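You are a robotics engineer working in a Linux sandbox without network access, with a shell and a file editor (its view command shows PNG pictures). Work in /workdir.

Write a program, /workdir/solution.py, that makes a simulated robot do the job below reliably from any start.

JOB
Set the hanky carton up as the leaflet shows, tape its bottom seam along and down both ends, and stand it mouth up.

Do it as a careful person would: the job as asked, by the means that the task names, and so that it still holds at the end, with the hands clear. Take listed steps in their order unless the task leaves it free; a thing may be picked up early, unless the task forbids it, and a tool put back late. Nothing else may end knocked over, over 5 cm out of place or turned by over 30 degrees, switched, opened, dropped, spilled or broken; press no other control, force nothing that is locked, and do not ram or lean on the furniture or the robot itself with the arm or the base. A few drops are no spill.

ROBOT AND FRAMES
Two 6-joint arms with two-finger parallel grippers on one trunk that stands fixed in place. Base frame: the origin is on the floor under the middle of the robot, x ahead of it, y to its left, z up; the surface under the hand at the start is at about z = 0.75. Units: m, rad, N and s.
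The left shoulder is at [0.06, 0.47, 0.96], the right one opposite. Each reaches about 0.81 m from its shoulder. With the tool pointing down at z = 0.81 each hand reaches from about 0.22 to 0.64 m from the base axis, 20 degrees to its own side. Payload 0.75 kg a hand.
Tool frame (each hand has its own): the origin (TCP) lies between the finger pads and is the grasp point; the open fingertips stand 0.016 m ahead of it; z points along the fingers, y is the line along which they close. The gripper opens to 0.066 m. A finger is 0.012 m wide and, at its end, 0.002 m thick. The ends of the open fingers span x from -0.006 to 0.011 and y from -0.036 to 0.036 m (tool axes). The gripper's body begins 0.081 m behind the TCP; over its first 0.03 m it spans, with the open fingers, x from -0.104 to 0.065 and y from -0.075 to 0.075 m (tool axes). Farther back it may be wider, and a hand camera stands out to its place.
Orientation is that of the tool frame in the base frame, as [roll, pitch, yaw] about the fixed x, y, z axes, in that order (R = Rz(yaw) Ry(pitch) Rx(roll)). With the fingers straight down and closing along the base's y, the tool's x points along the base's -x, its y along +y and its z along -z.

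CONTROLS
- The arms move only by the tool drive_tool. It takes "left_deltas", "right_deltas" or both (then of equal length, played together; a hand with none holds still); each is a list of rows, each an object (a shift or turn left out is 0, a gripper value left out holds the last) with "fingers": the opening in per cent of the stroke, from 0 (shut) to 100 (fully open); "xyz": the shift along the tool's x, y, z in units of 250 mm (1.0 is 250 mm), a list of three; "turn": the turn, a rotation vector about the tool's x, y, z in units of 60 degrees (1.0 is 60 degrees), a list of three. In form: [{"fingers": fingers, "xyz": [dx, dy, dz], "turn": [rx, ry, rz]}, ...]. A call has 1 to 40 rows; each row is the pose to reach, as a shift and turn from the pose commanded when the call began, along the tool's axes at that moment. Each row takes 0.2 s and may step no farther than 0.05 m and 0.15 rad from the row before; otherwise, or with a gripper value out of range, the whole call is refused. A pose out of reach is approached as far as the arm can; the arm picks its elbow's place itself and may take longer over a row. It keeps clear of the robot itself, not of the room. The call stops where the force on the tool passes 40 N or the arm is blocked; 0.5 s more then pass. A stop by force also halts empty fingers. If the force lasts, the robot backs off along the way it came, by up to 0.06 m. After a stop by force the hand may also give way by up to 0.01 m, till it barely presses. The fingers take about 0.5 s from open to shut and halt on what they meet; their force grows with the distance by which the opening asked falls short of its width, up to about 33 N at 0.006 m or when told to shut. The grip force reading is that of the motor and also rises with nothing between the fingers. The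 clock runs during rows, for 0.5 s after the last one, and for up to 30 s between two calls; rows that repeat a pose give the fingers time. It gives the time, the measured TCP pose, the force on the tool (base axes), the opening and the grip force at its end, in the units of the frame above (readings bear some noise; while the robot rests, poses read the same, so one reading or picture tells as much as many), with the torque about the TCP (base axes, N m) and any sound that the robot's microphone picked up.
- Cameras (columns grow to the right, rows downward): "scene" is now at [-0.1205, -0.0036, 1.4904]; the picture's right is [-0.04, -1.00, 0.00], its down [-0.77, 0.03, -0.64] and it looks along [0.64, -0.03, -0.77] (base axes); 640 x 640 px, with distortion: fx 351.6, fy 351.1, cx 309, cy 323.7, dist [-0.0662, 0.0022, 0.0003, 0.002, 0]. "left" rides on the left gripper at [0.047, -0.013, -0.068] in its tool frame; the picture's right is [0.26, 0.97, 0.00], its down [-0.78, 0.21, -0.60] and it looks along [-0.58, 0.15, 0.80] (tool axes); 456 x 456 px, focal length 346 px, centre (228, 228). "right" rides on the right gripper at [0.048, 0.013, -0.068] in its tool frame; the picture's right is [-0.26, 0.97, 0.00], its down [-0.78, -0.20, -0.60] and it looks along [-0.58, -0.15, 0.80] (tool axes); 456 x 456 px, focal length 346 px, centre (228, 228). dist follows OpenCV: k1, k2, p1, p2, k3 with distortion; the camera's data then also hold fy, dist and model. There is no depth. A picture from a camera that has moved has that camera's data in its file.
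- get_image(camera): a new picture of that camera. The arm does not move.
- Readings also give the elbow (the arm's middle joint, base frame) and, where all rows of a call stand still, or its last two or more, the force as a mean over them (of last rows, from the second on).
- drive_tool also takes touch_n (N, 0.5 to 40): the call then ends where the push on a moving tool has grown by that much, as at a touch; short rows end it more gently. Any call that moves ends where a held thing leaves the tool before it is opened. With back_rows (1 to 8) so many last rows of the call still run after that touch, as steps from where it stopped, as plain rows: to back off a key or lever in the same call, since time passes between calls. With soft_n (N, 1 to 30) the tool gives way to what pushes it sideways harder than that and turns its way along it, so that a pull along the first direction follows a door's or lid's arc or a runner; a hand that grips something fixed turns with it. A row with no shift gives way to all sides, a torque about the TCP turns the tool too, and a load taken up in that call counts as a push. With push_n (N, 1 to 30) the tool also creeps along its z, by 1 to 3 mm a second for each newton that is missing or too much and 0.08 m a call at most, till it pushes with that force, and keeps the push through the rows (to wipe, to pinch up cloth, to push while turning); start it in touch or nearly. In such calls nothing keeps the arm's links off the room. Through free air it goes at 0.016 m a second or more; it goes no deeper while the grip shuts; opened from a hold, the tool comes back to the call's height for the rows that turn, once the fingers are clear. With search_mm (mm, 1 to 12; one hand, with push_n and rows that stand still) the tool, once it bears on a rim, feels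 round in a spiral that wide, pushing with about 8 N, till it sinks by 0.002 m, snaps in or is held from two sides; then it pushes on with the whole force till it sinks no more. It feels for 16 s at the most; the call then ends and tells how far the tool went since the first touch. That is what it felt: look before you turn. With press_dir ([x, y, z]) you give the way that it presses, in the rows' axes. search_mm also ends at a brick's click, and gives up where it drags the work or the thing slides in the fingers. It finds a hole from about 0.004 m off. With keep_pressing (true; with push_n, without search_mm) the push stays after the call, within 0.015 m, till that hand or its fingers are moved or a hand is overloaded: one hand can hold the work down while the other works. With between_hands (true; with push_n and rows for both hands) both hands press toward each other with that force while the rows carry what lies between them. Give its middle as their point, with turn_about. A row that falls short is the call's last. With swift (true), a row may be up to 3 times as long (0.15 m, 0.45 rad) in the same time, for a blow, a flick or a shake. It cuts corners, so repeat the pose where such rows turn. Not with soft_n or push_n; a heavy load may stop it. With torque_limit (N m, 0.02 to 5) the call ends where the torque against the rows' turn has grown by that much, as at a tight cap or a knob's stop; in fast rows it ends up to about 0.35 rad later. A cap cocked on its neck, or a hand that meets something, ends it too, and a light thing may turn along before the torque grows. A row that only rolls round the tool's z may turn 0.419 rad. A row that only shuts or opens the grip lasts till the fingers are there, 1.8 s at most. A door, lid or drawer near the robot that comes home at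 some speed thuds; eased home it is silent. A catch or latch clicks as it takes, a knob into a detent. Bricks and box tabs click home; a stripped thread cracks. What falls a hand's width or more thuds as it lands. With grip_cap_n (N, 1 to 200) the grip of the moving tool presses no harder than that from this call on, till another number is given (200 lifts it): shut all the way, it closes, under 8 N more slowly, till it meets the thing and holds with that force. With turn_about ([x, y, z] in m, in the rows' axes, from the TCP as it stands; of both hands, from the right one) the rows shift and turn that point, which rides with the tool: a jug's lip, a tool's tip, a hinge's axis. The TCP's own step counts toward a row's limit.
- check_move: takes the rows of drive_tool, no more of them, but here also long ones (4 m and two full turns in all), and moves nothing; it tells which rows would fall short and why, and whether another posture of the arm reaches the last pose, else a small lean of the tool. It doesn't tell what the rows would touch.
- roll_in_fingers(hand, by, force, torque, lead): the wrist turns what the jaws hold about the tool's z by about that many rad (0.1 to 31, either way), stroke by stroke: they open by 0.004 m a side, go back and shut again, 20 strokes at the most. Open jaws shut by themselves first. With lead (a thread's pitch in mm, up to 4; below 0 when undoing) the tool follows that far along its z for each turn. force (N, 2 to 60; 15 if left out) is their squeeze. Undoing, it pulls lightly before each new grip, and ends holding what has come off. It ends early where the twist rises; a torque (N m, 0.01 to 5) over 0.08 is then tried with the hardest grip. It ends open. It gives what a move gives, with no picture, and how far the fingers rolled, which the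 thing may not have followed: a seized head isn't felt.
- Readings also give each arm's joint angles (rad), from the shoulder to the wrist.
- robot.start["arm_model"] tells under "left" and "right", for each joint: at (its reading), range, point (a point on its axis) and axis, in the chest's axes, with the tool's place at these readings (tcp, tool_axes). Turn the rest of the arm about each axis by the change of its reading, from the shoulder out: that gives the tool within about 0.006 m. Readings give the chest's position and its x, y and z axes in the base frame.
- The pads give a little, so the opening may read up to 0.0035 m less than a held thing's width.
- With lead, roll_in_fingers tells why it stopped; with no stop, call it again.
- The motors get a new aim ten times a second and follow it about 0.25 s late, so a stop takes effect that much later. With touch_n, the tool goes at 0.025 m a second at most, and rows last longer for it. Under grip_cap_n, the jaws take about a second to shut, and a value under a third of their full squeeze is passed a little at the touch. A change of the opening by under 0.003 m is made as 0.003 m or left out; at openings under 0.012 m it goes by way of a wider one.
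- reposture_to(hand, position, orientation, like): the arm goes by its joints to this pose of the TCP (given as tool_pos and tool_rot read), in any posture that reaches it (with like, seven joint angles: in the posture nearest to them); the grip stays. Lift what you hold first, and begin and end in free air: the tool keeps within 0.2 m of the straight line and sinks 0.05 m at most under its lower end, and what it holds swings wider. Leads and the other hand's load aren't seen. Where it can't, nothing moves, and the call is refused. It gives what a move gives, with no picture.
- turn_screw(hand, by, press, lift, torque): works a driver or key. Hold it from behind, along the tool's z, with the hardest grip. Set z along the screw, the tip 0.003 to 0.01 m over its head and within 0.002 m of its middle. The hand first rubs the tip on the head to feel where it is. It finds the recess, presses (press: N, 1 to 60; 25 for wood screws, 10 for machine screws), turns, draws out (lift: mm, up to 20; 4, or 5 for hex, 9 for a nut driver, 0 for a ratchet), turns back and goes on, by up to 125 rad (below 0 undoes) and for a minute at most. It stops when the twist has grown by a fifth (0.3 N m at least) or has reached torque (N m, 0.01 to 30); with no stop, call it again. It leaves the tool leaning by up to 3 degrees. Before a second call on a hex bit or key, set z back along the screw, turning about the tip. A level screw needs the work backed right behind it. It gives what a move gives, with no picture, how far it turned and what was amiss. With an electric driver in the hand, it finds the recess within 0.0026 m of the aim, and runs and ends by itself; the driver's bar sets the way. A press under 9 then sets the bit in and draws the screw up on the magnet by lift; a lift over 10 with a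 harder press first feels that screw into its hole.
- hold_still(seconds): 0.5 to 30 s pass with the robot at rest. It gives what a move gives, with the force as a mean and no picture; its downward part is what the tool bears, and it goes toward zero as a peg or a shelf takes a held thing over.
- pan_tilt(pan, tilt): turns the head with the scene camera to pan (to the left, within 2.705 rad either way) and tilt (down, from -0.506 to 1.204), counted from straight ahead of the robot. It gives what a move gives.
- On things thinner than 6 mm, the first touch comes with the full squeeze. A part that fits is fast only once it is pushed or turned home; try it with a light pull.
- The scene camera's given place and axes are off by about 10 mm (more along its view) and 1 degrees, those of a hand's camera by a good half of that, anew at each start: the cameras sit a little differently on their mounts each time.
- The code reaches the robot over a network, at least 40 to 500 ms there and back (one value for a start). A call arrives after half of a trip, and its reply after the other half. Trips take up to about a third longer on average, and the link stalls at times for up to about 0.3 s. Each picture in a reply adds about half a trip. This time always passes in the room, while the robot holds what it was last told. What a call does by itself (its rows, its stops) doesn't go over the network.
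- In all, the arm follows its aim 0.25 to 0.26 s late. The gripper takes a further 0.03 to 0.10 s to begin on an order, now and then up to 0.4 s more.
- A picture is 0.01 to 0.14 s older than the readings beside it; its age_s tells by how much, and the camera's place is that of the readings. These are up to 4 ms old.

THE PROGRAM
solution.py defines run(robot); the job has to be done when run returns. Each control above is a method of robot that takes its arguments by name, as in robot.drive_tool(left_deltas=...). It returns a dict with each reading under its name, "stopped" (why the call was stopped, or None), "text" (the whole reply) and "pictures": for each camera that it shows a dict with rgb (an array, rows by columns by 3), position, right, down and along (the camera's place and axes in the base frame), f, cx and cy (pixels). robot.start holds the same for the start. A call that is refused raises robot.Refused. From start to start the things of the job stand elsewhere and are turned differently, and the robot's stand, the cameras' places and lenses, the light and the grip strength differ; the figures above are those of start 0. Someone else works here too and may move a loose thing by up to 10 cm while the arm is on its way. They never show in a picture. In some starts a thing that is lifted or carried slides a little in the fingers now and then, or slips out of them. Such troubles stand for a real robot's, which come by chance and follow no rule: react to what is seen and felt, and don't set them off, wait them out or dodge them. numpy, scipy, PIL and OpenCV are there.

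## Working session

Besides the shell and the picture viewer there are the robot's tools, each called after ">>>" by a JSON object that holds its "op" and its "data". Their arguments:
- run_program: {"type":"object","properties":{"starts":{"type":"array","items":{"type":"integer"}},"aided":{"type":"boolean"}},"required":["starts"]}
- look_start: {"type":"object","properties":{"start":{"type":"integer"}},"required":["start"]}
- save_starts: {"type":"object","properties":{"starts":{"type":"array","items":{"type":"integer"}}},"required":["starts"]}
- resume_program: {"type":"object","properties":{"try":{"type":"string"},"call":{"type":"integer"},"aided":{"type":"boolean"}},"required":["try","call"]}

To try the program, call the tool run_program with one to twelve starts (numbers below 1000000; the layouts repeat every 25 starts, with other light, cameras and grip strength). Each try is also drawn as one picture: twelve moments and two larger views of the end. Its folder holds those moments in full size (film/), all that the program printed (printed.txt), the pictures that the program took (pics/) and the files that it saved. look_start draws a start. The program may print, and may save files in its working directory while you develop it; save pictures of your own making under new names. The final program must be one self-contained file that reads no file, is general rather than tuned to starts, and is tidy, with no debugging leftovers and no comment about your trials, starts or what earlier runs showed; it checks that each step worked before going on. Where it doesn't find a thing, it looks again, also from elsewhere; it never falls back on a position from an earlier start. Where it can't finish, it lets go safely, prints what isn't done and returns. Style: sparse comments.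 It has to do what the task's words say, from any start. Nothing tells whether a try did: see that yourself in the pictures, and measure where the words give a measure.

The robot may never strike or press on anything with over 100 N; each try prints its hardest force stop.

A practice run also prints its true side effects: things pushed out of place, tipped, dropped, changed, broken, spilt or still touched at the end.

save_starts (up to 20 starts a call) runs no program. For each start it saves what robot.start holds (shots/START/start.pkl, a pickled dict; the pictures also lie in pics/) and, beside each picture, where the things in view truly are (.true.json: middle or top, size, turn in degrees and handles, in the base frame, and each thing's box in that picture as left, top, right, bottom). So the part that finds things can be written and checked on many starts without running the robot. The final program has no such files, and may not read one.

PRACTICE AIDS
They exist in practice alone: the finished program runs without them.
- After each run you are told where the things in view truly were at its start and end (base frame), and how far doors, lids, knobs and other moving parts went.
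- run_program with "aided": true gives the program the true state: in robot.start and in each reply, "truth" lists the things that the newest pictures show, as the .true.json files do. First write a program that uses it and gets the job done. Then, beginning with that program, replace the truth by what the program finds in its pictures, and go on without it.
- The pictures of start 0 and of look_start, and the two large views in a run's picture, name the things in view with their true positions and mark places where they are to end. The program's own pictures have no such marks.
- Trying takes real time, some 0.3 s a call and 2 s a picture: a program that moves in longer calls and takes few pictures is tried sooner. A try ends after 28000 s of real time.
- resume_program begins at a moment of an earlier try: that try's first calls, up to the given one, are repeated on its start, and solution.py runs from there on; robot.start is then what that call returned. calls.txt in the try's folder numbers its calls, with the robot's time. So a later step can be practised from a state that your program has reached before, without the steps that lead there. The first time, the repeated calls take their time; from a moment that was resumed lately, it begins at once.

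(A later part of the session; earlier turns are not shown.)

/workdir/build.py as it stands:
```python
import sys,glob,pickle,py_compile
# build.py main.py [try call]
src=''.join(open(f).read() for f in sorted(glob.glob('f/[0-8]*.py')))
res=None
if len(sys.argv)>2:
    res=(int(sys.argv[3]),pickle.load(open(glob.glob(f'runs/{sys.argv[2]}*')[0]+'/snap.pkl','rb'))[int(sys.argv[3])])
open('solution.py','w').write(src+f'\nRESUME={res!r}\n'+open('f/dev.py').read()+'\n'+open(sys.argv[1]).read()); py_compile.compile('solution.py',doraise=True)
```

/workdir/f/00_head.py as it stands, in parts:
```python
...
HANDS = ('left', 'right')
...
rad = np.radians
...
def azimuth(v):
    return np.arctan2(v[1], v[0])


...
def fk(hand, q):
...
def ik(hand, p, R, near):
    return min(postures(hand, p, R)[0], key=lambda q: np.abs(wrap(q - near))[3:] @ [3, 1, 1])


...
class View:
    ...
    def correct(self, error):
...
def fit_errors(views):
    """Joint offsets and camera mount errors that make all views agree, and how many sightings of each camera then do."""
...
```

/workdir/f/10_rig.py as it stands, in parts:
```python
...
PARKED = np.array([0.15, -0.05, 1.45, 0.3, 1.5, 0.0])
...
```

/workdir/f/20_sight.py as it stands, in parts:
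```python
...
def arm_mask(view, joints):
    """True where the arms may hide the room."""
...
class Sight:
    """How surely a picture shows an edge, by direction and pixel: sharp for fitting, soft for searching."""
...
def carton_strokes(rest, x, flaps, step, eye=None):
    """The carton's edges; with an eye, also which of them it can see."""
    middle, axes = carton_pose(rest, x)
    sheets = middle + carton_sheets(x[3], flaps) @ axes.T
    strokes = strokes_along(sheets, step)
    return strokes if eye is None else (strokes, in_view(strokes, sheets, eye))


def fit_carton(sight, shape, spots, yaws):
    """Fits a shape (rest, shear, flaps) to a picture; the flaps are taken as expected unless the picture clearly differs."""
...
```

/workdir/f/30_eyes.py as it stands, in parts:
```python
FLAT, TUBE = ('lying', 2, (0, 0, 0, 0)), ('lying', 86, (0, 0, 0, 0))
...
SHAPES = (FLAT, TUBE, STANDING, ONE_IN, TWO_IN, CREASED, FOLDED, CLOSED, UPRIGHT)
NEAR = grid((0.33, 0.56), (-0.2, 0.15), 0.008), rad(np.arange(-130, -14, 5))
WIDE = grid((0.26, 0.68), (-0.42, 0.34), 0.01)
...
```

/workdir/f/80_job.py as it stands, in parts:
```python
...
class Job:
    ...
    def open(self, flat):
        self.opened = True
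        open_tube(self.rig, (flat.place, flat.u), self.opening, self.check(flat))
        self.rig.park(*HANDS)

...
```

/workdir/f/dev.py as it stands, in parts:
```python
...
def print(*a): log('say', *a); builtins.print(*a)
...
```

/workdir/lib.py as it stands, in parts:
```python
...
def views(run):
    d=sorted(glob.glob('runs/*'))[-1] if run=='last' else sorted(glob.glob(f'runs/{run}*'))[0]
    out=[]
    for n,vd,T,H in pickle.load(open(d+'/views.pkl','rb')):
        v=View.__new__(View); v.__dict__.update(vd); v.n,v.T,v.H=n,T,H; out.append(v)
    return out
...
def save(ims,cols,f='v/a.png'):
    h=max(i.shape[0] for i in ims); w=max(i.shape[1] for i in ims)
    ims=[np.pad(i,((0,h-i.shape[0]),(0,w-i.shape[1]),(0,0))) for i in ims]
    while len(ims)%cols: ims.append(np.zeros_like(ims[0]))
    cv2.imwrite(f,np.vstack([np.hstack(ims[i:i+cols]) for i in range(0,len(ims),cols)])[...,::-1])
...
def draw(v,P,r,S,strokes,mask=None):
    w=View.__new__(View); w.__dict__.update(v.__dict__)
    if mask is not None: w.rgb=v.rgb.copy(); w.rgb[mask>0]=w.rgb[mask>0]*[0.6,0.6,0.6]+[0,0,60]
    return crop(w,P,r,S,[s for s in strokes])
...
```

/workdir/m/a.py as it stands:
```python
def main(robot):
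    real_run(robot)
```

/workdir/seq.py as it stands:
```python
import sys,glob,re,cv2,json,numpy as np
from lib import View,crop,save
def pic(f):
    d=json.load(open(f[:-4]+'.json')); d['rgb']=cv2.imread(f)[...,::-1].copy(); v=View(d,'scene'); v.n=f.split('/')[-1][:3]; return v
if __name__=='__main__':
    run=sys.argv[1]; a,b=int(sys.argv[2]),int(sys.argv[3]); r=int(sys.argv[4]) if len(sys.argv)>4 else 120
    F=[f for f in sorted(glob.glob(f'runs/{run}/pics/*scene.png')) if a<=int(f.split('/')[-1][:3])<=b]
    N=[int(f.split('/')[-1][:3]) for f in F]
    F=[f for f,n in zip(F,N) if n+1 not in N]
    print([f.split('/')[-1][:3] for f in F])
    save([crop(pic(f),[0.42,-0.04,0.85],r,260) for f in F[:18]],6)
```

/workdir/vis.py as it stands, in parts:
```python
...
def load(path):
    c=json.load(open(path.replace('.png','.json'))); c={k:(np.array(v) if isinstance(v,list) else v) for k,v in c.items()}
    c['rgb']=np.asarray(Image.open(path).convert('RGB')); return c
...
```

View /workdir/v/b.png

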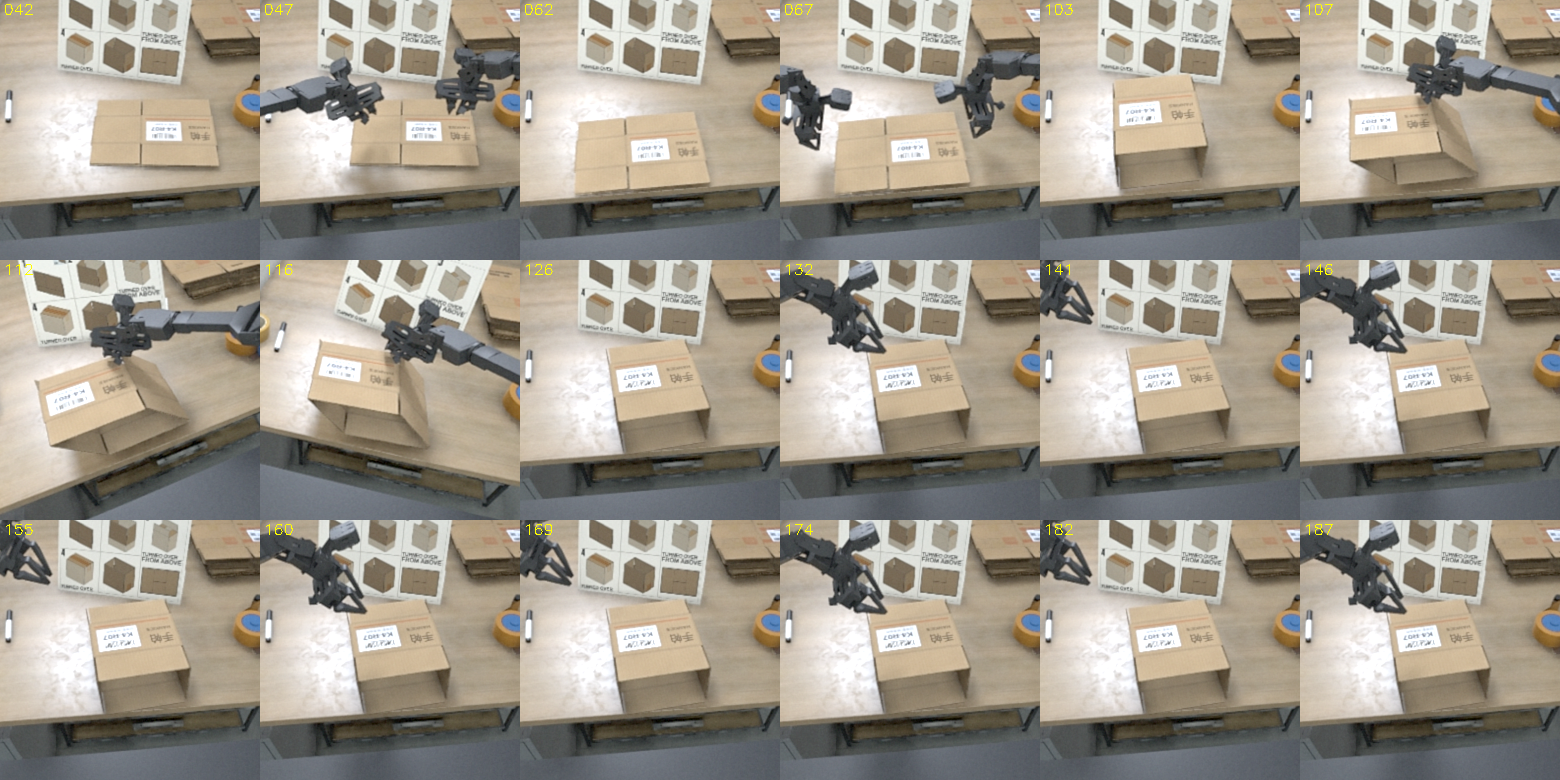

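View /workdir/v/a.png

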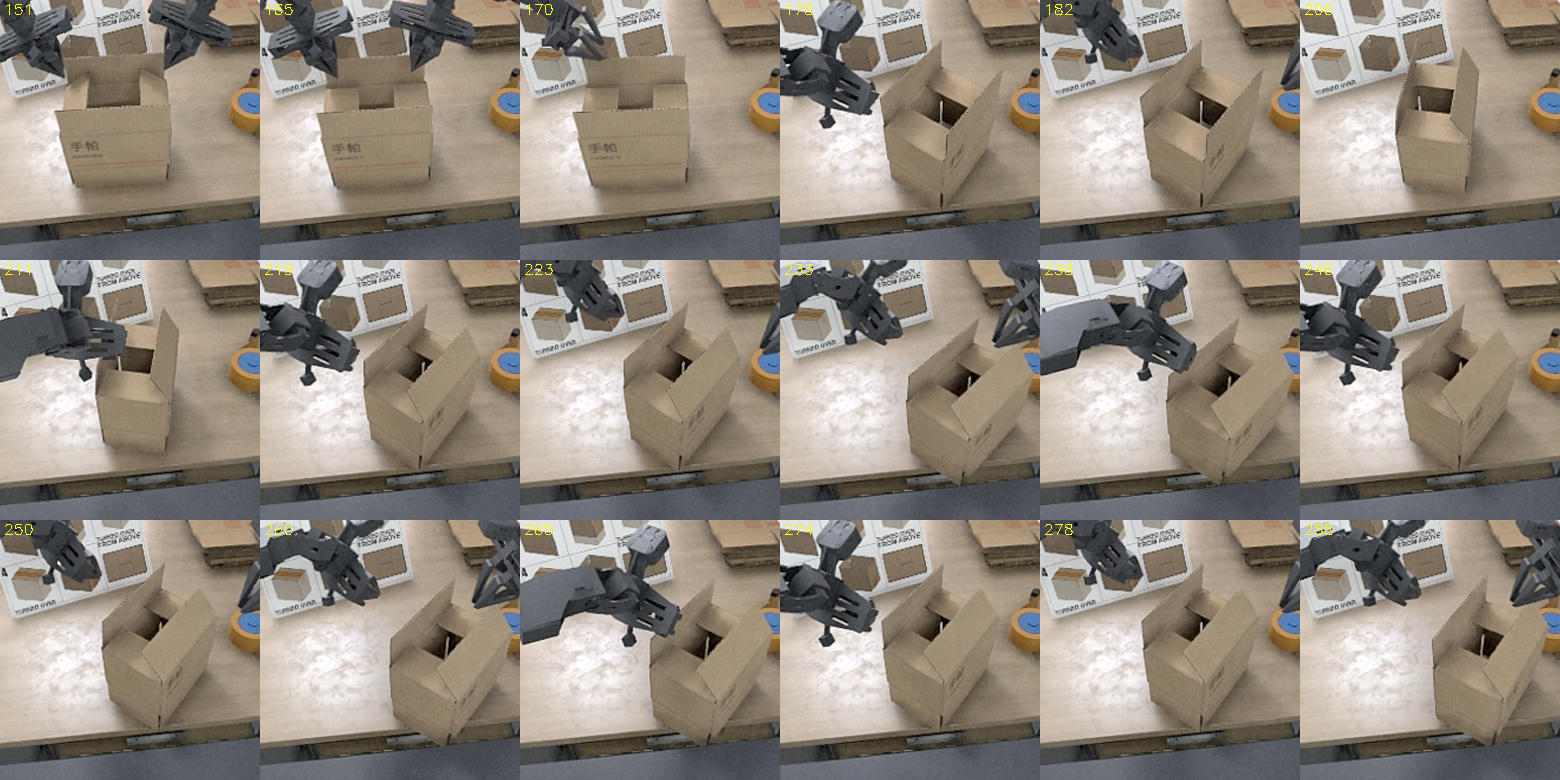

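```bash
cd /workdir && sed -n '1,200p' f/dev.py | grep -n "def real_run" -A16 | head -40; python3 build.py m/a.py && echo built
```

```text
built
```

>>> {"op": "run_program", "data": {"starts": [1003,1005,1006], "aided": true}}

```text
start 1003: the program ran to its end; ended at 723 s after 311 calls; force stops 0; side effects: none; picture: runs/101_start1003/film.png
truly, at the start (base frame, m): hanky carton middle [0.405, -0.131, 0.751], turned -63.0 degrees; hanky carton left wall middle [0.389, -0.099, 0.757], turned to 2.0 degrees (shut 90.0, open 0.0); hanky carton left top flap middle [0.467, -0.06, 0.757], turned to 0.0 degrees (shut 90.0, open 0.0); hanky carton left bottom flap middle [0.311, -0.138, 0.757], turned to 0.0 degrees (shut 90.0, open 0.0); hanky carton front top flap middle [0.486, -0.09, 0.751], turned to 0.0 degrees (shut 90.0, open 0.0); hanky carton front bottom flap middle [0.324, -0.171, 0.751], turned to 0.0 degrees (shut 90.0, open 0.0); blue tape gun middle [0.476, -0.474, 0.779], turned -22.0 degrees; hanky carton back bottom flap middle [0.387, -0.296, 0.76], turned to 0.0 degrees (shut 90.0, open 0.0); hanky carton back wall middle [0.468, -0.256, 0.76], turned to 178.0 degrees (shut 90.0, open 0.0); hanky carton back top flap middle [0.548, -0.215, 0.76], turned to 0.0 degrees (shut 90.0, open 0.0); carton leaflet middle [0.715, -0.043, 0.883], turned -73.0 degrees; marker pen middle [0.605, 0.275, 0.759], turned 7.0 degrees
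truly, at the end (base frame, m): hanky carton middle [0.481, 0.008, 0.806], turned -108.0 degrees; hanky carton left top flap middle [0.445, 0.13, 0.893], turned to 0.0 degrees (shut 90.0, open 0.0); hanky carton right top flap middle [0.38, -0.073, 0.893], turned to 0.1 degrees (shut 90.0, open 0.0); blue tape gun middle [0.477, -0.473, 0.779], turned -22.0 degrees; hanky carton back top flap middle [0.344, 0.05, 0.897], turned to 0.1 degrees (shut 90.0, open 0.0); hanky carton left wall middle [0.445, 0.13, 0.806], turned to 89.4 degrees (shut 90.0, open 0.0); new tape roll middle [0.605, 0.365, 0.774], turned -90.0 degrees; marker pen middle [0.605, 0.275, 0.759], turned 7.0 degrees; hanky carton front top flap middle [0.48, 0.008, 0.897], turned to 0.9 degrees (shut 90.0, open 0.0); hanky carton right wall middle [0.38, -0.073, 0.806], turned to 89.4 degrees (shut 90.0, open 0.0)
truly, parts that move: hanky carton left wall turns from 90 (shut) to 0 (open) degrees: 2 at the start, 2 to 135 on the way, 89.4 at the end; hanky carton left top flap turns from 90 (shut) to 0 (open) degrees: 0 at the start, 0 to 0 on the way, 0 at the end; hanky carton left bottom flap turns from 90 (shut) to 0 (open) degrees: 0 at the start, 0 to 158.1 on the way, 91 at the end; hanky carton front top flap turns from 90 (shut) to 0 (open) degrees: 0 at the start, -0.9 to 7.4 on the way, 0.9 at the end; hanky carton front bottom flap turns from 90 (shut) to 0 (open) degrees: 0 at the start, -1.5 to 90.6 on the way, 90.4 at the end; hanky carton back bottom flap turns from 90 (shut) to 0 (open) degrees: 0 at the start, -3.9 to 90.5 on the way, 90.3 at the end; hanky carton back wall turns from 90 (shut) to 0 (open) degrees: 178 at the start, 45 to 178 on the way, 90.6 at the end; hanky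 carton back top flap turns from 90 (shut) to 0 (open) degrees: 0 at the start, -4.2 to 1.6 on the way, 0.1 at the end
The carton is set up, taped and stands mouth up.

start 1005: the program ran to its end; ended at 666 s after 314 calls; force stops 0; side effects: none; picture: runs/101_start1005/film.png
truly, at the start (base frame, m): hanky carton back bottom flap middle [0.417, -0.166, 0.76], turned to 0.0 degrees (shut 90.0, open 0.0); hanky carton front bottom flap middle [0.433, -0.027, 0.751], turned to 0.0 degrees (shut 90.0, open 0.0); hanky carton back wall middle [0.507, -0.176, 0.76], turned to 178.0 degrees (shut 90.0, open 0.0); hanky carton left bottom flap middle [0.44, 0.008, 0.757], turned to 0.0 degrees (shut 90.0, open 0.0); hanky carton left wall middle [0.527, -0.002, 0.757], turned to 2.0 degrees (shut 90.0, open 0.0); hanky carton back top flap middle [0.596, -0.187, 0.76], turned to 0.0 degrees (shut 90.0, open 0.0); hanky carton front top flap middle [0.613, -0.048, 0.751], turned to 0.0 degrees (shut 90.0, open 0.0); hanky carton left top flap middle [0.613, -0.013, 0.757], turned to 0.0 degrees (shut 90.0, open 0.0); blue tape gun middle [0.518, -0.42, 0.779], turned 6.0 degrees
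truly, at the end (base frame, m): hanky carton middle [0.507, 0.009, 0.806], turned -107.0 degrees; hanky carton left top flap middle [0.47, 0.13, 0.893], turned to 0.0 degrees (shut 90.0, open 0.0); hanky carton right top flap middle [0.406, -0.073, 0.893], turned to 0.0 degrees (shut 90.0, open 0.0); blue tape gun middle [0.517, -0.417, 0.779], turned 13.0 degrees; hanky carton back top flap middle [0.37, 0.048, 0.897], turned to 0.8 degrees (shut 90.0, open 0.0); hanky carton left wall middle [0.47, 0.13, 0.806], turned to 88.2 degrees (shut 90.0, open 0.0); new tape roll middle [0.655, 0.415, 0.774], turned -90.0 degrees; hanky carton front top flap middle [0.507, 0.009, 0.897], turned to 0.5 degrees (shut 90.0, open 0.0); marker pen middle [0.655, 0.325, 0.759], turned 7.0 degrees; hanky carton right wall middle [0.406, -0.073, 0.806], turned to 88.2 degrees (shut 90.0, open 0.0); hanky carton back wall middle [0.369, 0.048, 0.806], turned to 91.8 degrees (shut 90.0, open 0.0)
truly, parts that move: hanky carton back bottom flap turns from 90 (shut) to 0 (open) degrees: 0 at the start, -5.8 to 90.4 on the way, 90.3 at the end; hanky carton front bottom flap turns from 90 (shut) to 0 (open) degrees: 0 at the start, -1.5 to 90.4 on the way, 90.3 at the end; hanky carton back wall turns from 90 (shut) to 0 (open) degrees: 178 at the start, 45 to 178 on the way, 91.8 at the end; hanky carton left bottom flap turns from 90 (shut) to 0 (open) degrees: 0 at the start, 0 to 157.8 on the way, 89.9 at the end; hanky carton left wall turns from 90 (shut) to 0 (open) degrees: 2 at the start, 2 to 135 on the way, 88.2 at the end; hanky carton back top flap turns from 90 (shut) to 0 (open) degrees: 0 at the start, -2 to 2.1 on the way, 0.8 at the end; hanky carton front top flap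 turns from 90 (shut) to 0 (open) degrees: 0 at the start, 0 to 6.3 on the way, 0.5 at the end; hanky carton left top flap turns from 90 (shut) to 0 (open) degrees: 0 at the start, 0 to 0 on the way, 0 at the end
The carton is set up, taped and stands mouth up.

start 1006: the program ran to its end; ended at 719 s after 328 calls; force stops 0; side effects: none; picture: runs/101_start1006/film.png
truly, at the start (base frame, m): hanky carton middle [0.466, 0.077, 0.751], turned -97.0 degrees; hanky carton back bottom flap middle [0.359, -0.05, 0.76], turned to 0.0 degrees (shut 90.0, open 0.0); hanky carton back wall middle [0.449, -0.062, 0.76], turned to 178.0 degrees (shut 90.0, open 0.0); marker pen middle [0.605, 0.375, 0.759], turned 7.0 degrees; hanky carton front bottom flap middle [0.377, 0.089, 0.751], turned to 0.0 degrees (shut 90.0, open 0.0); hanky carton back top flap middle [0.538, -0.073, 0.76], turned to 0.0 degrees (shut 90.0, open 0.0); hanky carton left bottom flap middle [0.384, 0.123, 0.757], turned to 0.0 degrees (shut 90.0, open 0.0); new tape roll middle [0.605, 0.465, 0.774], turned -90.0 degrees; hanky carton left wall middle [0.471, 0.112, 0.757], turned to 2.0 degrees (shut 90.0, open 0.0); hanky carton left top flap middle [0.557, 0.101, 0.757], turned to 0.0 degrees (shut 90.0, open 0.0); blue tape gun middle [0.466, -0.352, 0.779], turned 8.0 degrees; hanky carton front top flap middle [0.556, 0.066, 0.751], turned to 0.0 degrees (shut 90.0, open 0.0)
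truly, at the end (base frame, m): hanky carton middle [0.483, 0.012, 0.806], turned -107.0 degrees; hanky carton left top flap middle [0.445, 0.133, 0.893], turned to -0.0 degrees (shut 90.0, open 0.0); blue tape gun middle [0.474, -0.359, 0.779], turned 6.0 degrees; hanky carton right top flap middle [0.384, -0.071, 0.893], turned to -0.0 degrees (shut 90.0, open 0.0); hanky carton back top flap middle [0.346, 0.05, 0.897], turned to 0.5 degrees (shut 90.0, open 0.0); hanky carton left wall middle [0.445, 0.133, 0.806], turned to 88.5 degrees (shut 90.0, open 0.0); marker pen middle [0.605, 0.375, 0.759], turned 7.0 degrees; new tape roll middle [0.605, 0.465, 0.774], turned -90.0 degrees; hanky carton front top flap middle [0.483, 0.012, 0.897], turned to 1.1 degrees (shut 90.0, open 0.0); hanky carton right wall middle [0.383, -0.071, 0.806], turned to 88.5 degrees (shut 90.0, open 0.0)
truly, parts that move: hanky carton back bottom flap turns from 90 (shut) to 0 (open) degrees: 0 at the start, -4.5 to 90.4 on the way, 90.2 at the end; hanky carton back wall turns from 90 (shut) to 0 (open) degrees: 178 at the start, 45 to 178 on the way, 91.5 at the end; hanky carton front bottom flap turns from 90 (shut) to 0 (open) degrees: 0 at the start, -1.6 to 90.4 on the way, 90.3 at the end; hanky carton back top flap turns from 90 (shut) to 0 (open) degrees: 0 at the start, -2.5 to 1.7 on the way, 0.5 at the end; hanky carton left bottom flap turns from 90 (shut) to 0 (open) degrees: 0 at the start, 0 to 157.9 on the way, 90 at the end; hanky carton left wall turns from 90 (shut) to 0 (open) degrees: 2 at the start, 2 to 135.1 on the way, 88.5 at the end; hanky carton left top flap turns from 90 (shut) to 0 (open) degrees: 0 at the start, 0 to 0 on the way, -0 at the end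; hanky carton front top flap turns from 90 (shut) to 0 (open) degrees: 0 at the start, 0 to 12.1 on the way, 1.1 at the end
Looking again, since stopped in row 8 (right hand): the held thing left the tool; the commanded pose is now the measured one.
The carton is set up, taped and stands mouth up.
```

```bash
cd /workdir && diff -rq f f_old7; cat f/dev.py | cut -c1-220 | head -135
```

```text
import pickle, builtins, sys
DRY = '/tmp/dry' in __import__('os').getcwd()
np.set_printoptions(precision=3, suppress=True, linewidth=200)
_log = open('log.txt', 'w'); TRUTH = {}; SNAP = {}; VIEWS = []; RIG = [None]; JOB = []; QUIET = [False]; NOTE = {}
def log(*a): builtins.print(*a, file=_log, flush=True)
def mm(v): return '[' + ' '.join(f'{x*1000:.0f}' for x in v) + ']'
class Spy:
    def __init__(s, robot, n): s.r = robot; s.n = n; s.start = robot.start; s.Refused = robot.Refused; s.note(robot.start)
    def note(s, r):
        for t in r.get('truth', None) or []: TRUTH[t['name']] = t
    def __getattr__(s, name):
        def call(**k):
            g = RIG[0]
            if JOB: NOTE['job'] = {k: v for k, v in JOB[0].__dict__.items() if k not in ('rig', 'eyes', 'carton')}
            if g: NOTE['_q'] = {h: g.told_joints(h) for h in HANDS}; NOTE['_sag'] = g.sag; SNAP[s.n] = pickle.dumps((g.error, g.sent, g.aim, g.trim, NOTE, TRUTH, g.push, g.drag, g.load))
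            s.n += 1; r = getattr(s.r, name)(**k); s.note(r)
            extra = [l for l in r['text'].split('\n') if not l.startswith(('time_s', 'left_', 'right_', 'chest', 'head')) and 'joints allow' not in l and 'stops so far' not in l]
            if name != 'get_image' and ([e for e in extra if e.replace(', rip', '') != 'heard: rip'] or r['stopped']): log('  !!', s.n, name, ' | '.join(e[:60 if 'touch_n' in k else 260] for e in extra))
            return r
        return call
def angles():
    d = {n.replace('hanky carton ', '').replace('bottom', 'B').replace('top', 'T').replace(' flap', '').replace(' ', ''): t['now'] for n, t in TRUTH.items() if 'hanky' in n and 'now' in t}
    t = TRUTH.get('hanky carton')
    if not t: return ''
    return f"W={d.get('leftwall',0):.0f} " + ' '.join(f'{k[0]+k[-1]}={d[k]:.0f}' for k in sorted(d, key=lambda k: k[-1] + k[0]) if abs(d[k]) > 2 and 'wall' not in k) + f" {mm(t['centre'])} {t['yaw']:.0f}/{t['tilt']}"
def state(g, hands, tag):
    if not QUIET[0]: log(g.robot.n, f"{g.reply['time_s']:.0f}s", tag, *[f"{h[0]}{mm(g.pose(h)[0])} e{mm(g.pose(h)[0]-g.aim[h][0])} F{mm(g.force(h)/1000)}" + (f" p{norm(g.push[h]):.1f} w{g.width(h)*1000:.1f} T{norm(g.repl
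def _wrap(name, hands, tag):
    f = getattr(Rig, name)
    def w(g, *a, **k):
        r = f(g, *a, **k); state(g, hands(a), tag); return r
    setattr(Rig, name, w)
_cal = Rig.calibrate
def cal(g): QUIET[0] = True; _cal(g); QUIET[0] = False
Rig.calibrate = cal
_wrap('lower', lambda a: a[:1], 'low'); _wrap('move', lambda a: a[0], 'm'); _wrap('swing', lambda a: a[0], 'sw'); _wrap('grip', lambda a: a[:1], 'g'); _wrap('wait', lambda a: [], 'wait')
REC = []
_send = Rig.send
def send(g, rows, grip, options):
    for h in rows:
        w = min(off_trunk(*displaced(h, ps, g.told_joints(h), g.error[h][6:])) for ps in rows[h])
        if w < 0: log('  !! deck', g.robot.n + 1, h, round(w, 3))
    r = _send(g, rows, grip, options); REC.append((g.robot.n, {k: v for k, v in g.reply.items() if k not in ('pictures', 'truth', 'text')}, dict(g.sent), list(rows))); return r
Rig.send = send
_look = Rig.look
def look(g, cam):
    v = _look(g, cam); VIEWS.append((g.robot.n, dict(v.__dict__), dict(TRUTH), {h: (g.pose(h), g.width(h)) for h in HANDS})); return v
Rig.look = look
_init = Rig.__init__
def init(g, robot):
    _init(g, Spy(robot, RESUME[0] if RESUME else 0)); RIG[0] = g
    if RESUME:
        g.error, g.sent, g.aim, tr, n, t, *pu = pickle.loads(RESUME[1]); g.trim = tr if pu else g.trim; g.push = pu[0] if pu else g.push; g.drag = pu[1] if len(pu) > 1 else g.drag; g.load = {h: (l if l[0] else EMPTY) for
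Rig.__init__ = init
def true_box():
    t = TRUTH['hanky carton']; u = heading(rad(t['yaw']))
    return (np.array(t['centre']) + TRUTH['hanky carton back wall']['centre']) / 2, u, np.cross(Z, u)
def true_gun():
    t = TRUTH['blue tape gun']; G = rot(Z * rad(t['yaw'])) @ (np.diag([1, -1, -1]) if t['tilt'] > 90 else np.eye(3))
    return np.array(t['centre']) + G @ [0.035, 0.0095, 0], G
def standing():
    t = TRUTH['hanky carton back wall']; u = heading(rad(TRUTH['hanky carton']['yaw'])); c = np.array(t['centre']) - 0.0715 * np.cross(Z, u); c[2] = TABLE; return c, u
def gunlog(g):
    p,R=g.pose('right'); G=R@CARRIED.T; O=p-G@HANDLE; t=TRUTH['blue tape gun']
    log('   gun: centre off',mm((np.array(t['centre'])-(O+G@[-0.035,-0.0095,0]))@G),'handle off',mm((np.array(t['handles'][0])-(O+G@[-0.1287,-0.0258,0]))@G),t['tilt'],[n for n in TRUTH if 'tape' in n or 'strip' in n][2:]
def true_carton():
    t = TRUTH['hanky carton back wall']; v = -unit(t['axis']); u = unit(np.subtract(t['pivot'], t['centre'])); u = unit(u - v * (u @ v)); n = np.cross(u, v)
    W = rad(180 - t['now']); return np.array(t['centre']) - 0.0715 * (np.cos(W) * u + np.sin(W) * n), u, v, np.degrees(W)
def _eye(name, f):
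    g = getattr(Eyes, name)
    def w(e, *a):
        t = __import__('time').process_time()
        try: r = g(e, *a)
        except Trouble as x: log(e.rig.robot.n, 'see', name, 'FAILED', angles()); NOTE.setdefault('tags', {})[e.rig.robot.n] = 'failed ' + name; raise
        NOTE.setdefault('tags', {})[e.rig.robot.n] = name; log(e.rig.robot.n, f"{e.rig.reply['time_s']:.0f}s see", f(e, r), f"({__import__('time').process_time()-t:.0f}s)"); return r
    setattr(Eyes, name, w)
def _carton(e, r):
    out = f'{r.rest} {mm(r.place[:2])} {np.degrees(azimuth(r.u)):.0f} W{r.shear:.0f} {r.flaps} q{r.seen:.2f}/{r.merit:.0f}'
    if 'hanky carton back wall' in TRUTH:
        c, u, v, W = true_carton(); out += f' d{mm((r.place-c)[:2])} {np.degrees(wrap(azimuth(r.u)-azimuth(u))):.0f} ' + angles().split('[')[0]
    return out
_eye('carton', _carton); _eye('table_edge', lambda e, r: f'edge {r:.3f}')
_eye('gun', lambda e, r: f'gun {mm(r[0][:2])} {np.degrees(azimuth(r[1][:,0])):.0f}{" FLIPPED"*int(r[1][2,2]<0)}' + (f' d{mm((r[0]-true_gun()[0])[:2])} {TRUTH["blue tape gun"]["yaw"]}/{TRUTH["blue tape gun"]["tilt"]}' if 
_eye('held_gun', lambda e, r: f'held {mm((r[0]+r[1]@HANDLE)@HELD[1])} {np.degrees(rvec(HELD[1].T@r[1])).round(1)}')
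_eye('tail_is_long', lambda e, r: f'tail {r}'); _eye('seam_is_taped', lambda e, r: f'seam {r}')
_tc = tape_contrast
def tape_contrast(v, a, b, c, n):
    r = _tc(v, a, b, c, n); log('say contrast', (r if n > 2 else _tc(v, a, b, c, 4)).round(2)); return r
def print(*a): log('say', *a); builtins.print(*a)
_ns = Job.next_step
def ns(j, c):
    JOB[:] = [j]; r = _ns(j, c); log('say step', r[0].__name__); return r
Job.next_step = ns
_fe = fit_errors
def fit_errors(views):
    r = _fe(views); log('say agree', dict(r[1])); return r
real_run = run
def resumed(robot):
    j = Job.__new__(Job); j.rig = Rig(robot); j.rig.head = GAZES[0]; j.eyes = Eyes(j.rig); j.__dict__.update(NOTE['job']); JOB[:] = [j]; return j
def _staged(name):
    f = globals()[name]
    def w(*a, **k):
        log('--', name); 
        return f(*a, **k)
    globals()[name] = w
for _n in 'open_tube drag_flat stand_up crease_shorts fold_short hold_back carry fold_long hold_lid take_gun lay_gun right_gun tip_over pull_gun tape hold_side lift_box withdraw'.split(): _staged(_n)
if DRY:
    _pose = Rig.pose; Rig.pose = lambda g, h: g.aim[h] if h in g.aim and g.push[h].any() else _pose(g, h)
def run(robot):
    try: main(robot)
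    except (SystemError, Trouble) as e: log('ENDED', repr(e))
    finally:
        g = RIG[0]; NOTE['_q'] = {h: g.told_joints(h) for h in HANDS}; NOTE['_sag'] = g.sag; SNAP[g.robot.n] = pickle.dumps((g.error, g.sent, g.aim, g.trim, NOTE, TRUTH, g.push, g.drag, g.load))
        pickle.dump(SNAP, open('snap.pkl', 'wb')); pickle.dump(VIEWS, open('views.pkl', 'wb')); pickle.dump(REC, open('rec.pkl', 'wb'))

from scipy.optimize import least_squares
def true_held(g):
    g.look('scene'); t=TRUTH['blue tape gun']; p,R=g.pose('right'); G0=R@CARRIED.T; O0=p-G0@HANDLE
    def f(x):
        G=G0@rot(x[3:]); O=O0+G0@x[:3]
        return np.r_[(O+G@[-0.035,-0.0095,0]-t['centre'])/0.0005,(O+G@[-0.1287,-0.0258,0]-t['handles'][0])/0.0005,(np.degrees(np.arccos(G[2,2]))-t['tilt'])/0.4,np.degrees(wrap(azimuth(G[:,0])-rad(t['yaw'])))*norm(G[:2,0]
    x=least_squares(f,np.zeros(6)+1e-3).x; O,G=O0+G0@x[:3],G0@rot(x[3:])
    log('   held: shift',mm(x[:3]+np.cross(x[3:],HANDLE)),'rot',np.degrees(x[3:]).round(1))
    return O,G
def rollerlog(g,place,u):
    O,G=true_held(g); c,u=standing(); B=np.c_[-u,np.cross(Z,u),Z]
    log('   roller',mm((O+G@ROLLER-np.r_[c[:2],LID])@B),'axis',np.degrees(G[:,2]@B)[[0,2]].round(1),'lean',round(np.degrees(np.arctan2(G[:,0]@u,-G[2,0]))),g.heard)
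```

```bash
cd /workdir && for s in 1003 1005 1006; do echo == $s; ./LL 101_start$s 0 330 | grep -E " see |^say|calib" | cut -c1-120 | sed -n '1,9p'; done; cat runs/100_start1005/pics/103_scene.json | head -c 700
```

```text
== 1003
say agree {'left': 753, 'right': 1266, 'scene': 107}
30 see edge 0.274 (1s)
33 see lying [443 -192] -63 W2 [0 0 0 0] q0.53/346 d[8 -0] 0 W=2   (18s)
36 see gun [520 -480] -21 d[8 -2] -22.0/0 (12s)
say step drag
40 see lying [444 -191] -63 W2 [0 0 0 0] q0.45/223 d[8 1] -0 W=2   (20s)
50 see lying [409 -9] -86 W2 [0 0 0 0] q0.34/191 d[7 1] 0 W=2   (18s)
53 see gun [520 -480] -21 d[8 -2] -22.0/0 (11s)
say step open
== 1005
say agree {'left': 1434, 'right': 1476, 'scene': 118}
30 see edge 0.324 (2s)
33 see lying [521 -107] -96 W2 [0 0 0 0] q0.35/171 d[5 -2] 1 W=2   (18s)
36 see gun [556 -410] 5 d[4 -3] 6.0/0 (12s)
say step drag
40 see lying [520 -106] -96 W2 [0 0 0 0] q0.34/129 d[5 -1] 1 W=2   (20s)
50 see lying [459 2] -93 W2 [0 0 0 0] q0.34/169 d[7 -0] -0 W=2   (17s)
53 see gun [555 -409] 6 d[4 -3] 6.0/0 (9s)
say step open
== 1006
say agree {'left': 1800, 'right': 1706, 'scene': 133}
30 see edge 0.272 (2s)
33 see lying [461 7] -97 W2 [0 0 0 0] q0.38/192 d[2 -2] 1 W=2   (18s)
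36 see gun [505 -341] 9 d[5 -4] 8.0/0 (12s)
say step open
40 see lying [461 7] -97 W2 [0 0 0 0] q0.37/187 d[3 -1] 1 W=2   (20s)
69 see lying [436 1] -85 W86 [0 0 0 0] q0.41/231 d[5 -2] 0 W=86   (8s)
say step stand
73 see lying [436 1] -85 W86 [0 0 0 0] q0.40/196 d[5 -2] 0 W=86   (5s)
{"position": [-0.1226, -0.0084, 1.4881], "right": [-0.0996, -0.995, 0.0], "down": [-0.7805, 0.0781, -0.6203], "along": [0.6172, -0.0618, -0.7844], "f": 338.8, "cx": 309.0, "cy": 323.7, "fy": 338.2, "dist": [-0.0662, 0.0022, 0.0003, 0.002, 0], "model": "radial", "age_s": 0.03}
```

```bash
cd /workdir && cat > t19.py <<'E'
from lib import *
from seq import pic
def calib(run):
    sn=pickle.load(open(glob.glob(f'runs/{run}*')[0]+'/snap.pkl','rb')); return pickle.loads(sn[max(sn)])[0]
def sight(run,n,err,layers=tones):
    V=[pic(f'runs/{run}/pics/{k:03d}_scene.png').correct(err['scene']) for k in (n-2,n-1,n)]
    return Sight(V[0],arm_mask(V[0],{h:PARKED for h in HANDS}),layers(np.mean([v.rgb for v in V],0)))
def show(s,sh,*where):
    f=fit_carton(s,sh,*(where or NEAR)); print(' ',sh,(f.place[:2]*1000).round(),round(np.degrees(azimuth(f.u))),round(f.shear),f.flaps,f'{f.seen:.2f}/{f.merit:.0f}',flush=True); return f
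if __name__=='__main__':
    err=calib('101_start1005'); ims=[]
    for n,shapes in ((103,(TUBE,FLAT)),(126,SHAPES[:5])):
        s=sight('100_start1005',n,err); print(n)
        F=[show(s,sh) for sh in shapes]
        for f in (F[0],F[1]) if n==103 else (F[1],F[2]):
            st,vis=carton_strokes(f.rest,[*f.place[:2],azimuth(f.u),f.shear],f.flaps,0.009,s.view.p); ims.append(draw(s.view,[0.44,-0.02,0.84],100,380,st[vis],s.hidden))
    save(ims,4)
E
timeout 500 python3 t19.py; ./LL 101_start1005 60 110 | grep -E " see " | cut -c1-120 | head -4
```

```text
103
  ('lying', 86, (0, 0, 0, 0)) [472.  -0.] -88 86 [0 0 0 0] 0.35/187
  ('lying', 2, (0, 0, 0, 0)) [542. -57.] -88 2 [0 0 0 0] 0.12/-25
126
  ('lying', 2, (0, 0, 0, 0)) [ 464. -119.] -84 2 [0 0 0 0] 0.15/2
  ('lying', 86, (0, 0, 0, 0)) [454. -49.] -84 91 [0 0 0 0] 0.33/164
  ('bottom up', 88, (0, 0, 0, 0)) [374. -57.] -85 92 [ 0 30  0  9] 0.25/86
  ('bottom up', 88, (0, 0, 0, 54)) [374. -57.] -85 91 [ 0 30  0 63] 0.24/75
  ('bottom up', 88, (0, 54, 0, 54)) [374. -57.] -85 91 [ 0 30  0 60] 0.24/74
86 see lying [473 4] -87 W86 [0 0 0 0] q0.35/188 d[4 -1] 1 W=87   (10s)
90 see lying [475 5] -87 W85 [0 0 0 0] q0.36/163 d[5 1] 1 W=87   (4s)
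102 see bottom up [418 -3] -92 W86 [0 0 0 0] q0.38/216 d[5 -4] 1 W=86   (13s)
106 see bottom up [418 -3] -92 W86 [0 0 0 0] q0.39/201 d[5 -4] 1 W=86   (9s)
```

View /workdir/v/a.png

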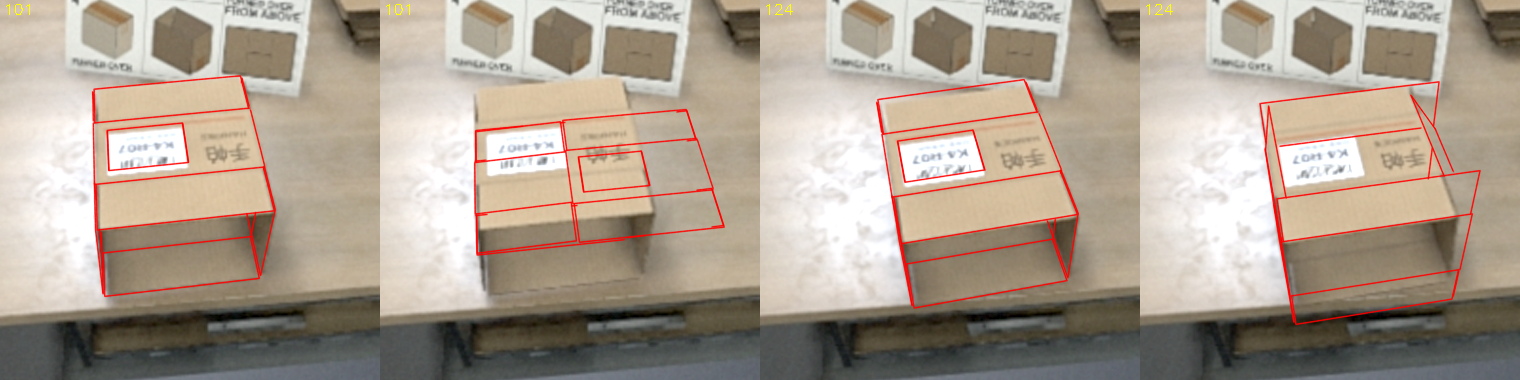

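```bash
cd /workdir && awk '$1>=82 && $1<=118 {printf "%s:%s:%s ", $1,int($2),substr($4,1,3)}' runs/100_start1005/calls.txt; echo; cat > t20.py <<'E'
from t19 import *
def own_calib(run,dev):
    D=views(dev); V=[]
    F=sorted(f for f in glob.glob(f'runs/{run}/pics/*.png') if not f.split('/')[-1].startswith('000'))
    for f,d in zip(F,D[:17]):
        v=pic(f); v.name=f[:-4].split('_')[-1]; assert v.name==d.name,(f,d.name)
        if v.name!='scene':
            p,R,_=fk(v.name,d.q); Rm=R.T@d.told_R; pm=(d.told_p-p)@R
            R2=v.told_R@Rm.T; v.q=ik(v.name,v.told_p-R2@pm,R2,d.q)
        V.append(v)
    return fit_errors(V)
if __name__=='__main__':
  for s in (1005,):
    e,a=own_calib(f'100_start{s}',f'101_start{s}'); e0=calib(f'101_start{s}'); print(dict(a))
    for k in e: print(k,(e[k]*1000).round(),'\n ',(e0[k]*1000).round())
    pickle.dump(e,open(f'cal{s}.pkl','wb'))
    S=sight(f'100_start{s}',103,e)
    for sh in (TUBE,FLAT): show(S,sh)
    for sh in (TUBE,FLAT): show(S,sh,WIDE,rad(np.arange(-160,200,5)))
    S=sight(f'100_start{s}',126,e)
    for sh in (TUBE,): show(S,sh); show(S,sh,WIDE,rad(np.arange(-160,200,5)))
E
timeout 550 python3 t20.py
```

```text
82:213:dri 83:217:dri 84:217:get 85:217:get 86:218:get 87:248:get 88:248:get 89:248:get 90:260:dri 91:260:get 92:260:get 93:260:get 94:274:pan 95:274:get 96:274:get 97:275:get 98:289:pan 99:289:get 100:289:get 101:289:get 102:302:dri 103:304:dri 104:307:dri 105:308:rep 106:309:rep 107:311:pan 108:311:get 109:311:get 110:311:get 111:342:dri 112:345:dri 113:345:get 114:345:get 115:346:get 116:361:dri 117:362:dri 118:364:dri 
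{'left': 1371, 'right': 1478, 'scene': 85}
left [ -1.  -2.  -3.   8.   1.   4.   8.  -0.   0.  -9. -29. -65.] 
  [ -1.  -3.  -3.   8.   1.   3.   9.   0.   0.  -9. -29. -65.]
right [  2.  -3.  -5.  -1.  -1.  -1. -27.  -4.  -1.  61.  10.  10.] 
  [  3.  -4.  -5.  -2.  -2.  -2. -28.  -3.  -1.  61.  11.  10.]
scene [-36.  38.  31.  61.  33.  -2.] 
  [-8. -0. -1. 18.  5.  1.]
  ('lying', 86, (0, 0, 0, 0)) [464.   1.] -88 86 [0 0 0 0] 0.21/58
  ('lying', 2, (0, 0, 0, 0)) [415. -69.] -84 2 [0 0 0 0] 0.10/-48
  ('lying', 86, (0, 0, 0, 0)) [464.  -3.] -88 89 [0 0 0 0] 0.21/57
  ('lying', 2, (0, 0, 0, 0)) [632. -10.] -179 2 [0 0 0 0] 0.29/100
  ('lying', 86, (0, 0, 0, 0)) [446. -48.] -85 92 [0 0 0 0] 0.18/28
  ('lying', 86, (0, 0, 0, 0)) [446. -48.] -85 92 [0 0 0 0] 0.18/28
```

```bash
cd /workdir && cat > t21.py <<'E'
from t20 import *
for s in (1003,1006):
    e,a=own_calib(f'100_start{s}',f'101_start{s}'); e0=calib(f'101_start{s}'); print(s,dict(a))
    for k in e: print(k,(e[k]*1000).round(),'\n ',(e0[k]*1000).round())
    pickle.dump(e,open(f'cal{s}.pkl','wb'))
E
timeout 550 python3 t21.py; cat > probe.py <<'E'
def run(robot):
    r=robot.start
    print('\n'.join(l[:230] for l in r['text'].split('\n') if not l.startswith(('chest','head')) and 'elbow' not in l and 'torque' not in l))
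E
cp probe.py solution.py
```

```text
1003 {'left': 732, 'right': 1261, 'scene': 102}
left [ -3.   4. -10.   2.  -8.  -6. -27.   0.   2.  76. -29. -17.] 
  [ -3.   3.  -9.   1.  -8.  -5. -27.   0.   2.  76. -29. -17.]
right [ -6.  -4.   3.   5.   2.   1.  10.   9.  -9. -28. -15. -26.] 
  [ -6.  -4.   3.   5.   2.   1.  10.   9.  -9. -28. -15. -26.]
scene [-0. -4. -2.  3. -1. -0.] 
  [ 1. -5. -3.  2. -2.  1.]
1006 {'left': 1774, 'right': 1710, 'scene': 132}
left [ -4.   1.  12.  -7.   2.  -2.  38.   9.  -7. -91. -34.  30.] 
  [ -3.   1.  12.  -7.   2.  -2.  38.   9.  -7. -91. -34.  30.]
right [ -0.   4.   5.  -1.  -1.  -0.  -4.   9. -10. -13.  20. -43.] 
  [ -0.   4.   5.  -1.  -2.   0.  -4.   8.  -9. -13.  19. -44.]
scene [-10.   7.  -9.  -0.  -1.  17.] 
  [-9.  6. -9. -1. -2. 18.]
```

>>> {"op": "resume_program", "data": {"try": "100_start1003", "call": 96, "aided": true}}

```text
start 1003: the program ran to its end; ended at 268 s after 0 calls; force stops 0; side effects: hanky carton back bottom is still touched; picture: runs/102_start1003/film.png
truly, at the start (base frame, m): hanky carton middle [0.405, -0.131, 0.751], turned -63.0 degrees; hanky carton left wall middle [0.389, -0.099, 0.757], turned to 2.0 degrees (shut 90.0, open 0.0); hanky carton left top flap middle [0.467, -0.06, 0.757], turned to 0.0 degrees (shut 90.0, open 0.0); hanky carton left bottom flap middle [0.311, -0.138, 0.757], turned to 0.0 degrees (shut 90.0, open 0.0); hanky carton front top flap middle [0.486, -0.09, 0.751], turned to 0.0 degrees (shut 90.0, open 0.0); hanky carton front bottom flap middle [0.324, -0.171, 0.751], turned to 0.0 degrees (shut 90.0, open 0.0); blue tape gun middle [0.476, -0.474, 0.779], turned -22.0 degrees; hanky carton back bottom flap middle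 [0.387, -0.296, 0.76], turned to 0.0 degrees (shut 90.0, open 0.0); hanky carton back wall middle [0.468, -0.256, 0.76], turned to 178.0 degrees (shut 90.0, open 0.0); hanky carton back top flap middle [0.548, -0.215, 0.76], turned to 0.0 degrees (shut 90.0, open 0.0); carton leaflet middle [0.715, -0.043, 0.883], turned -73.0 degrees; marker pen middle [0.605, 0.275, 0.759], turned 7.0 degrees
truly, at the end (base frame, m): hanky carton middle [0.312, 0.023, 0.868], turned -87.0 degrees; hanky carton back bottom flap middle [0.354, -0.01, 1.028], turned to 1.0 degrees (shut 90.0, open 0.0); hanky carton back wall middle [0.416, 0.004, 0.964], turned to 93.3 degrees (shut 90.0, open 0.0); hanky carton right bottom flap middle [0.31, -0.105, 0.96], turned to 0.0 degrees (shut 90.0, open 0.0); hanky carton right wall middle [0.37, -0.092, 0.898], turned to 86.7 degrees (shut 90.0, open 0.0); hanky carton front bottom flap middle [0.25, 0.009, 0.933], turned to 1.0 degrees (shut 90.0, open 0.0); hanky carton left bottom flap middle [0.299, 0.105, 0.995], turned to 0.0 degrees (shut 90.0, open 0.0); hanky carton left wall middle [0.358, 0.119, 0.933], turned to 86.7 degrees (shut 90.0, open 0.0); hanky carton back top flap middle [0.478, 0.018, 0.899], turned to 0.1 degrees (shut 90.0, open 0.0); hanky carton right top flap middle [0.429, -0.078, 0.836], turned to -0.0 degrees (shut 90.0, open 0.0); hanky carton front top flap middle [0.374, 0.037, 0.804], turned to 0.9 degrees (shut 90.0, open 0.0); hanky carton left top flap middle [0.418, 0.132, 0.871], turned to 0.0 degrees (shut 90.0, open 0.0); new tape roll middle [0.605, 0.365, 0.774], turned -90.0 degrees; carton leaflet middle [0.715, -0.043, 0.883], turned -73.0 degrees; marker pen middle [0.605, 0.275, 0.759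], turned 7.0 degrees
truly, parts that move: hanky carton left wall turns from 90 (shut) to 0 (open) degrees: 2 at the start, 2 to 135 on the way, 86.7 at the end; hanky carton left top flap turns from 90 (shut) to 0 (open) degrees: 0 at the start, 0 to 0 on the way, 0 at the end; hanky carton left bottom flap turns from 90 (shut) to 0 (open) degrees: 0 at the start, 0 to 0 on the way, 0 at the end; hanky carton front top flap turns from 90 (shut) to 0 (open) degrees: 0 at the start, 0 to 1.1 on the way, 0.9 at the end; hanky carton front bottom flap turns from 90 (shut) to 0 (open) degrees: 0 at the start, 0 to 1.1 on the way, 1 at the end; hanky carton back bottom flap turns from 90 (shut) to 0 (open) degrees: 0 at the start, 0 to 1.9 on the way, 1 at the end; hanky carton back wall turns from 90 (shut) to 0 (open) degrees: 178 at the start, 45 to 178 on the way, 93.3 at the end; hanky carton back top flap turns from 90 (shut) to 0 (open) degrees: 0 at the start, 0 to 0.1 on the way, 0.1 at the end
time_s: 267.8
left_tool_pos: [0.4256, 0.363, 1.131]
left_tool_rot: [-2.899, 0.225, 2.995]
left_force: [1.1, 0.9, -0.1]
left_width: 0.0651
left_gripper_force: 0.1
left_joint angles: [0.161, -0.066, 0.0, 1.449, 0.241, 1.534, 0.003]
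right_tool_pos: [0.3539, -0.042, 1.0277]
right_tool_rot: [-2.176, 0.649, -1.002]
right_force: [-2.8, -1.6, -0.9]
right_width: 0.0019
right_gripper_force: 33.2
right_joint angles: [0.972, 0.052, 0.0, 1.997, 0.764, -0.009, -1.588]
right hand out of reach, approached as far as the arm can: row 7 (row 7: the arm can't take that pose from this posture; short by 0.008 m and 0.07 rad)
right joints allow a turn about the tool's z of: [6.283, -5.236]
```

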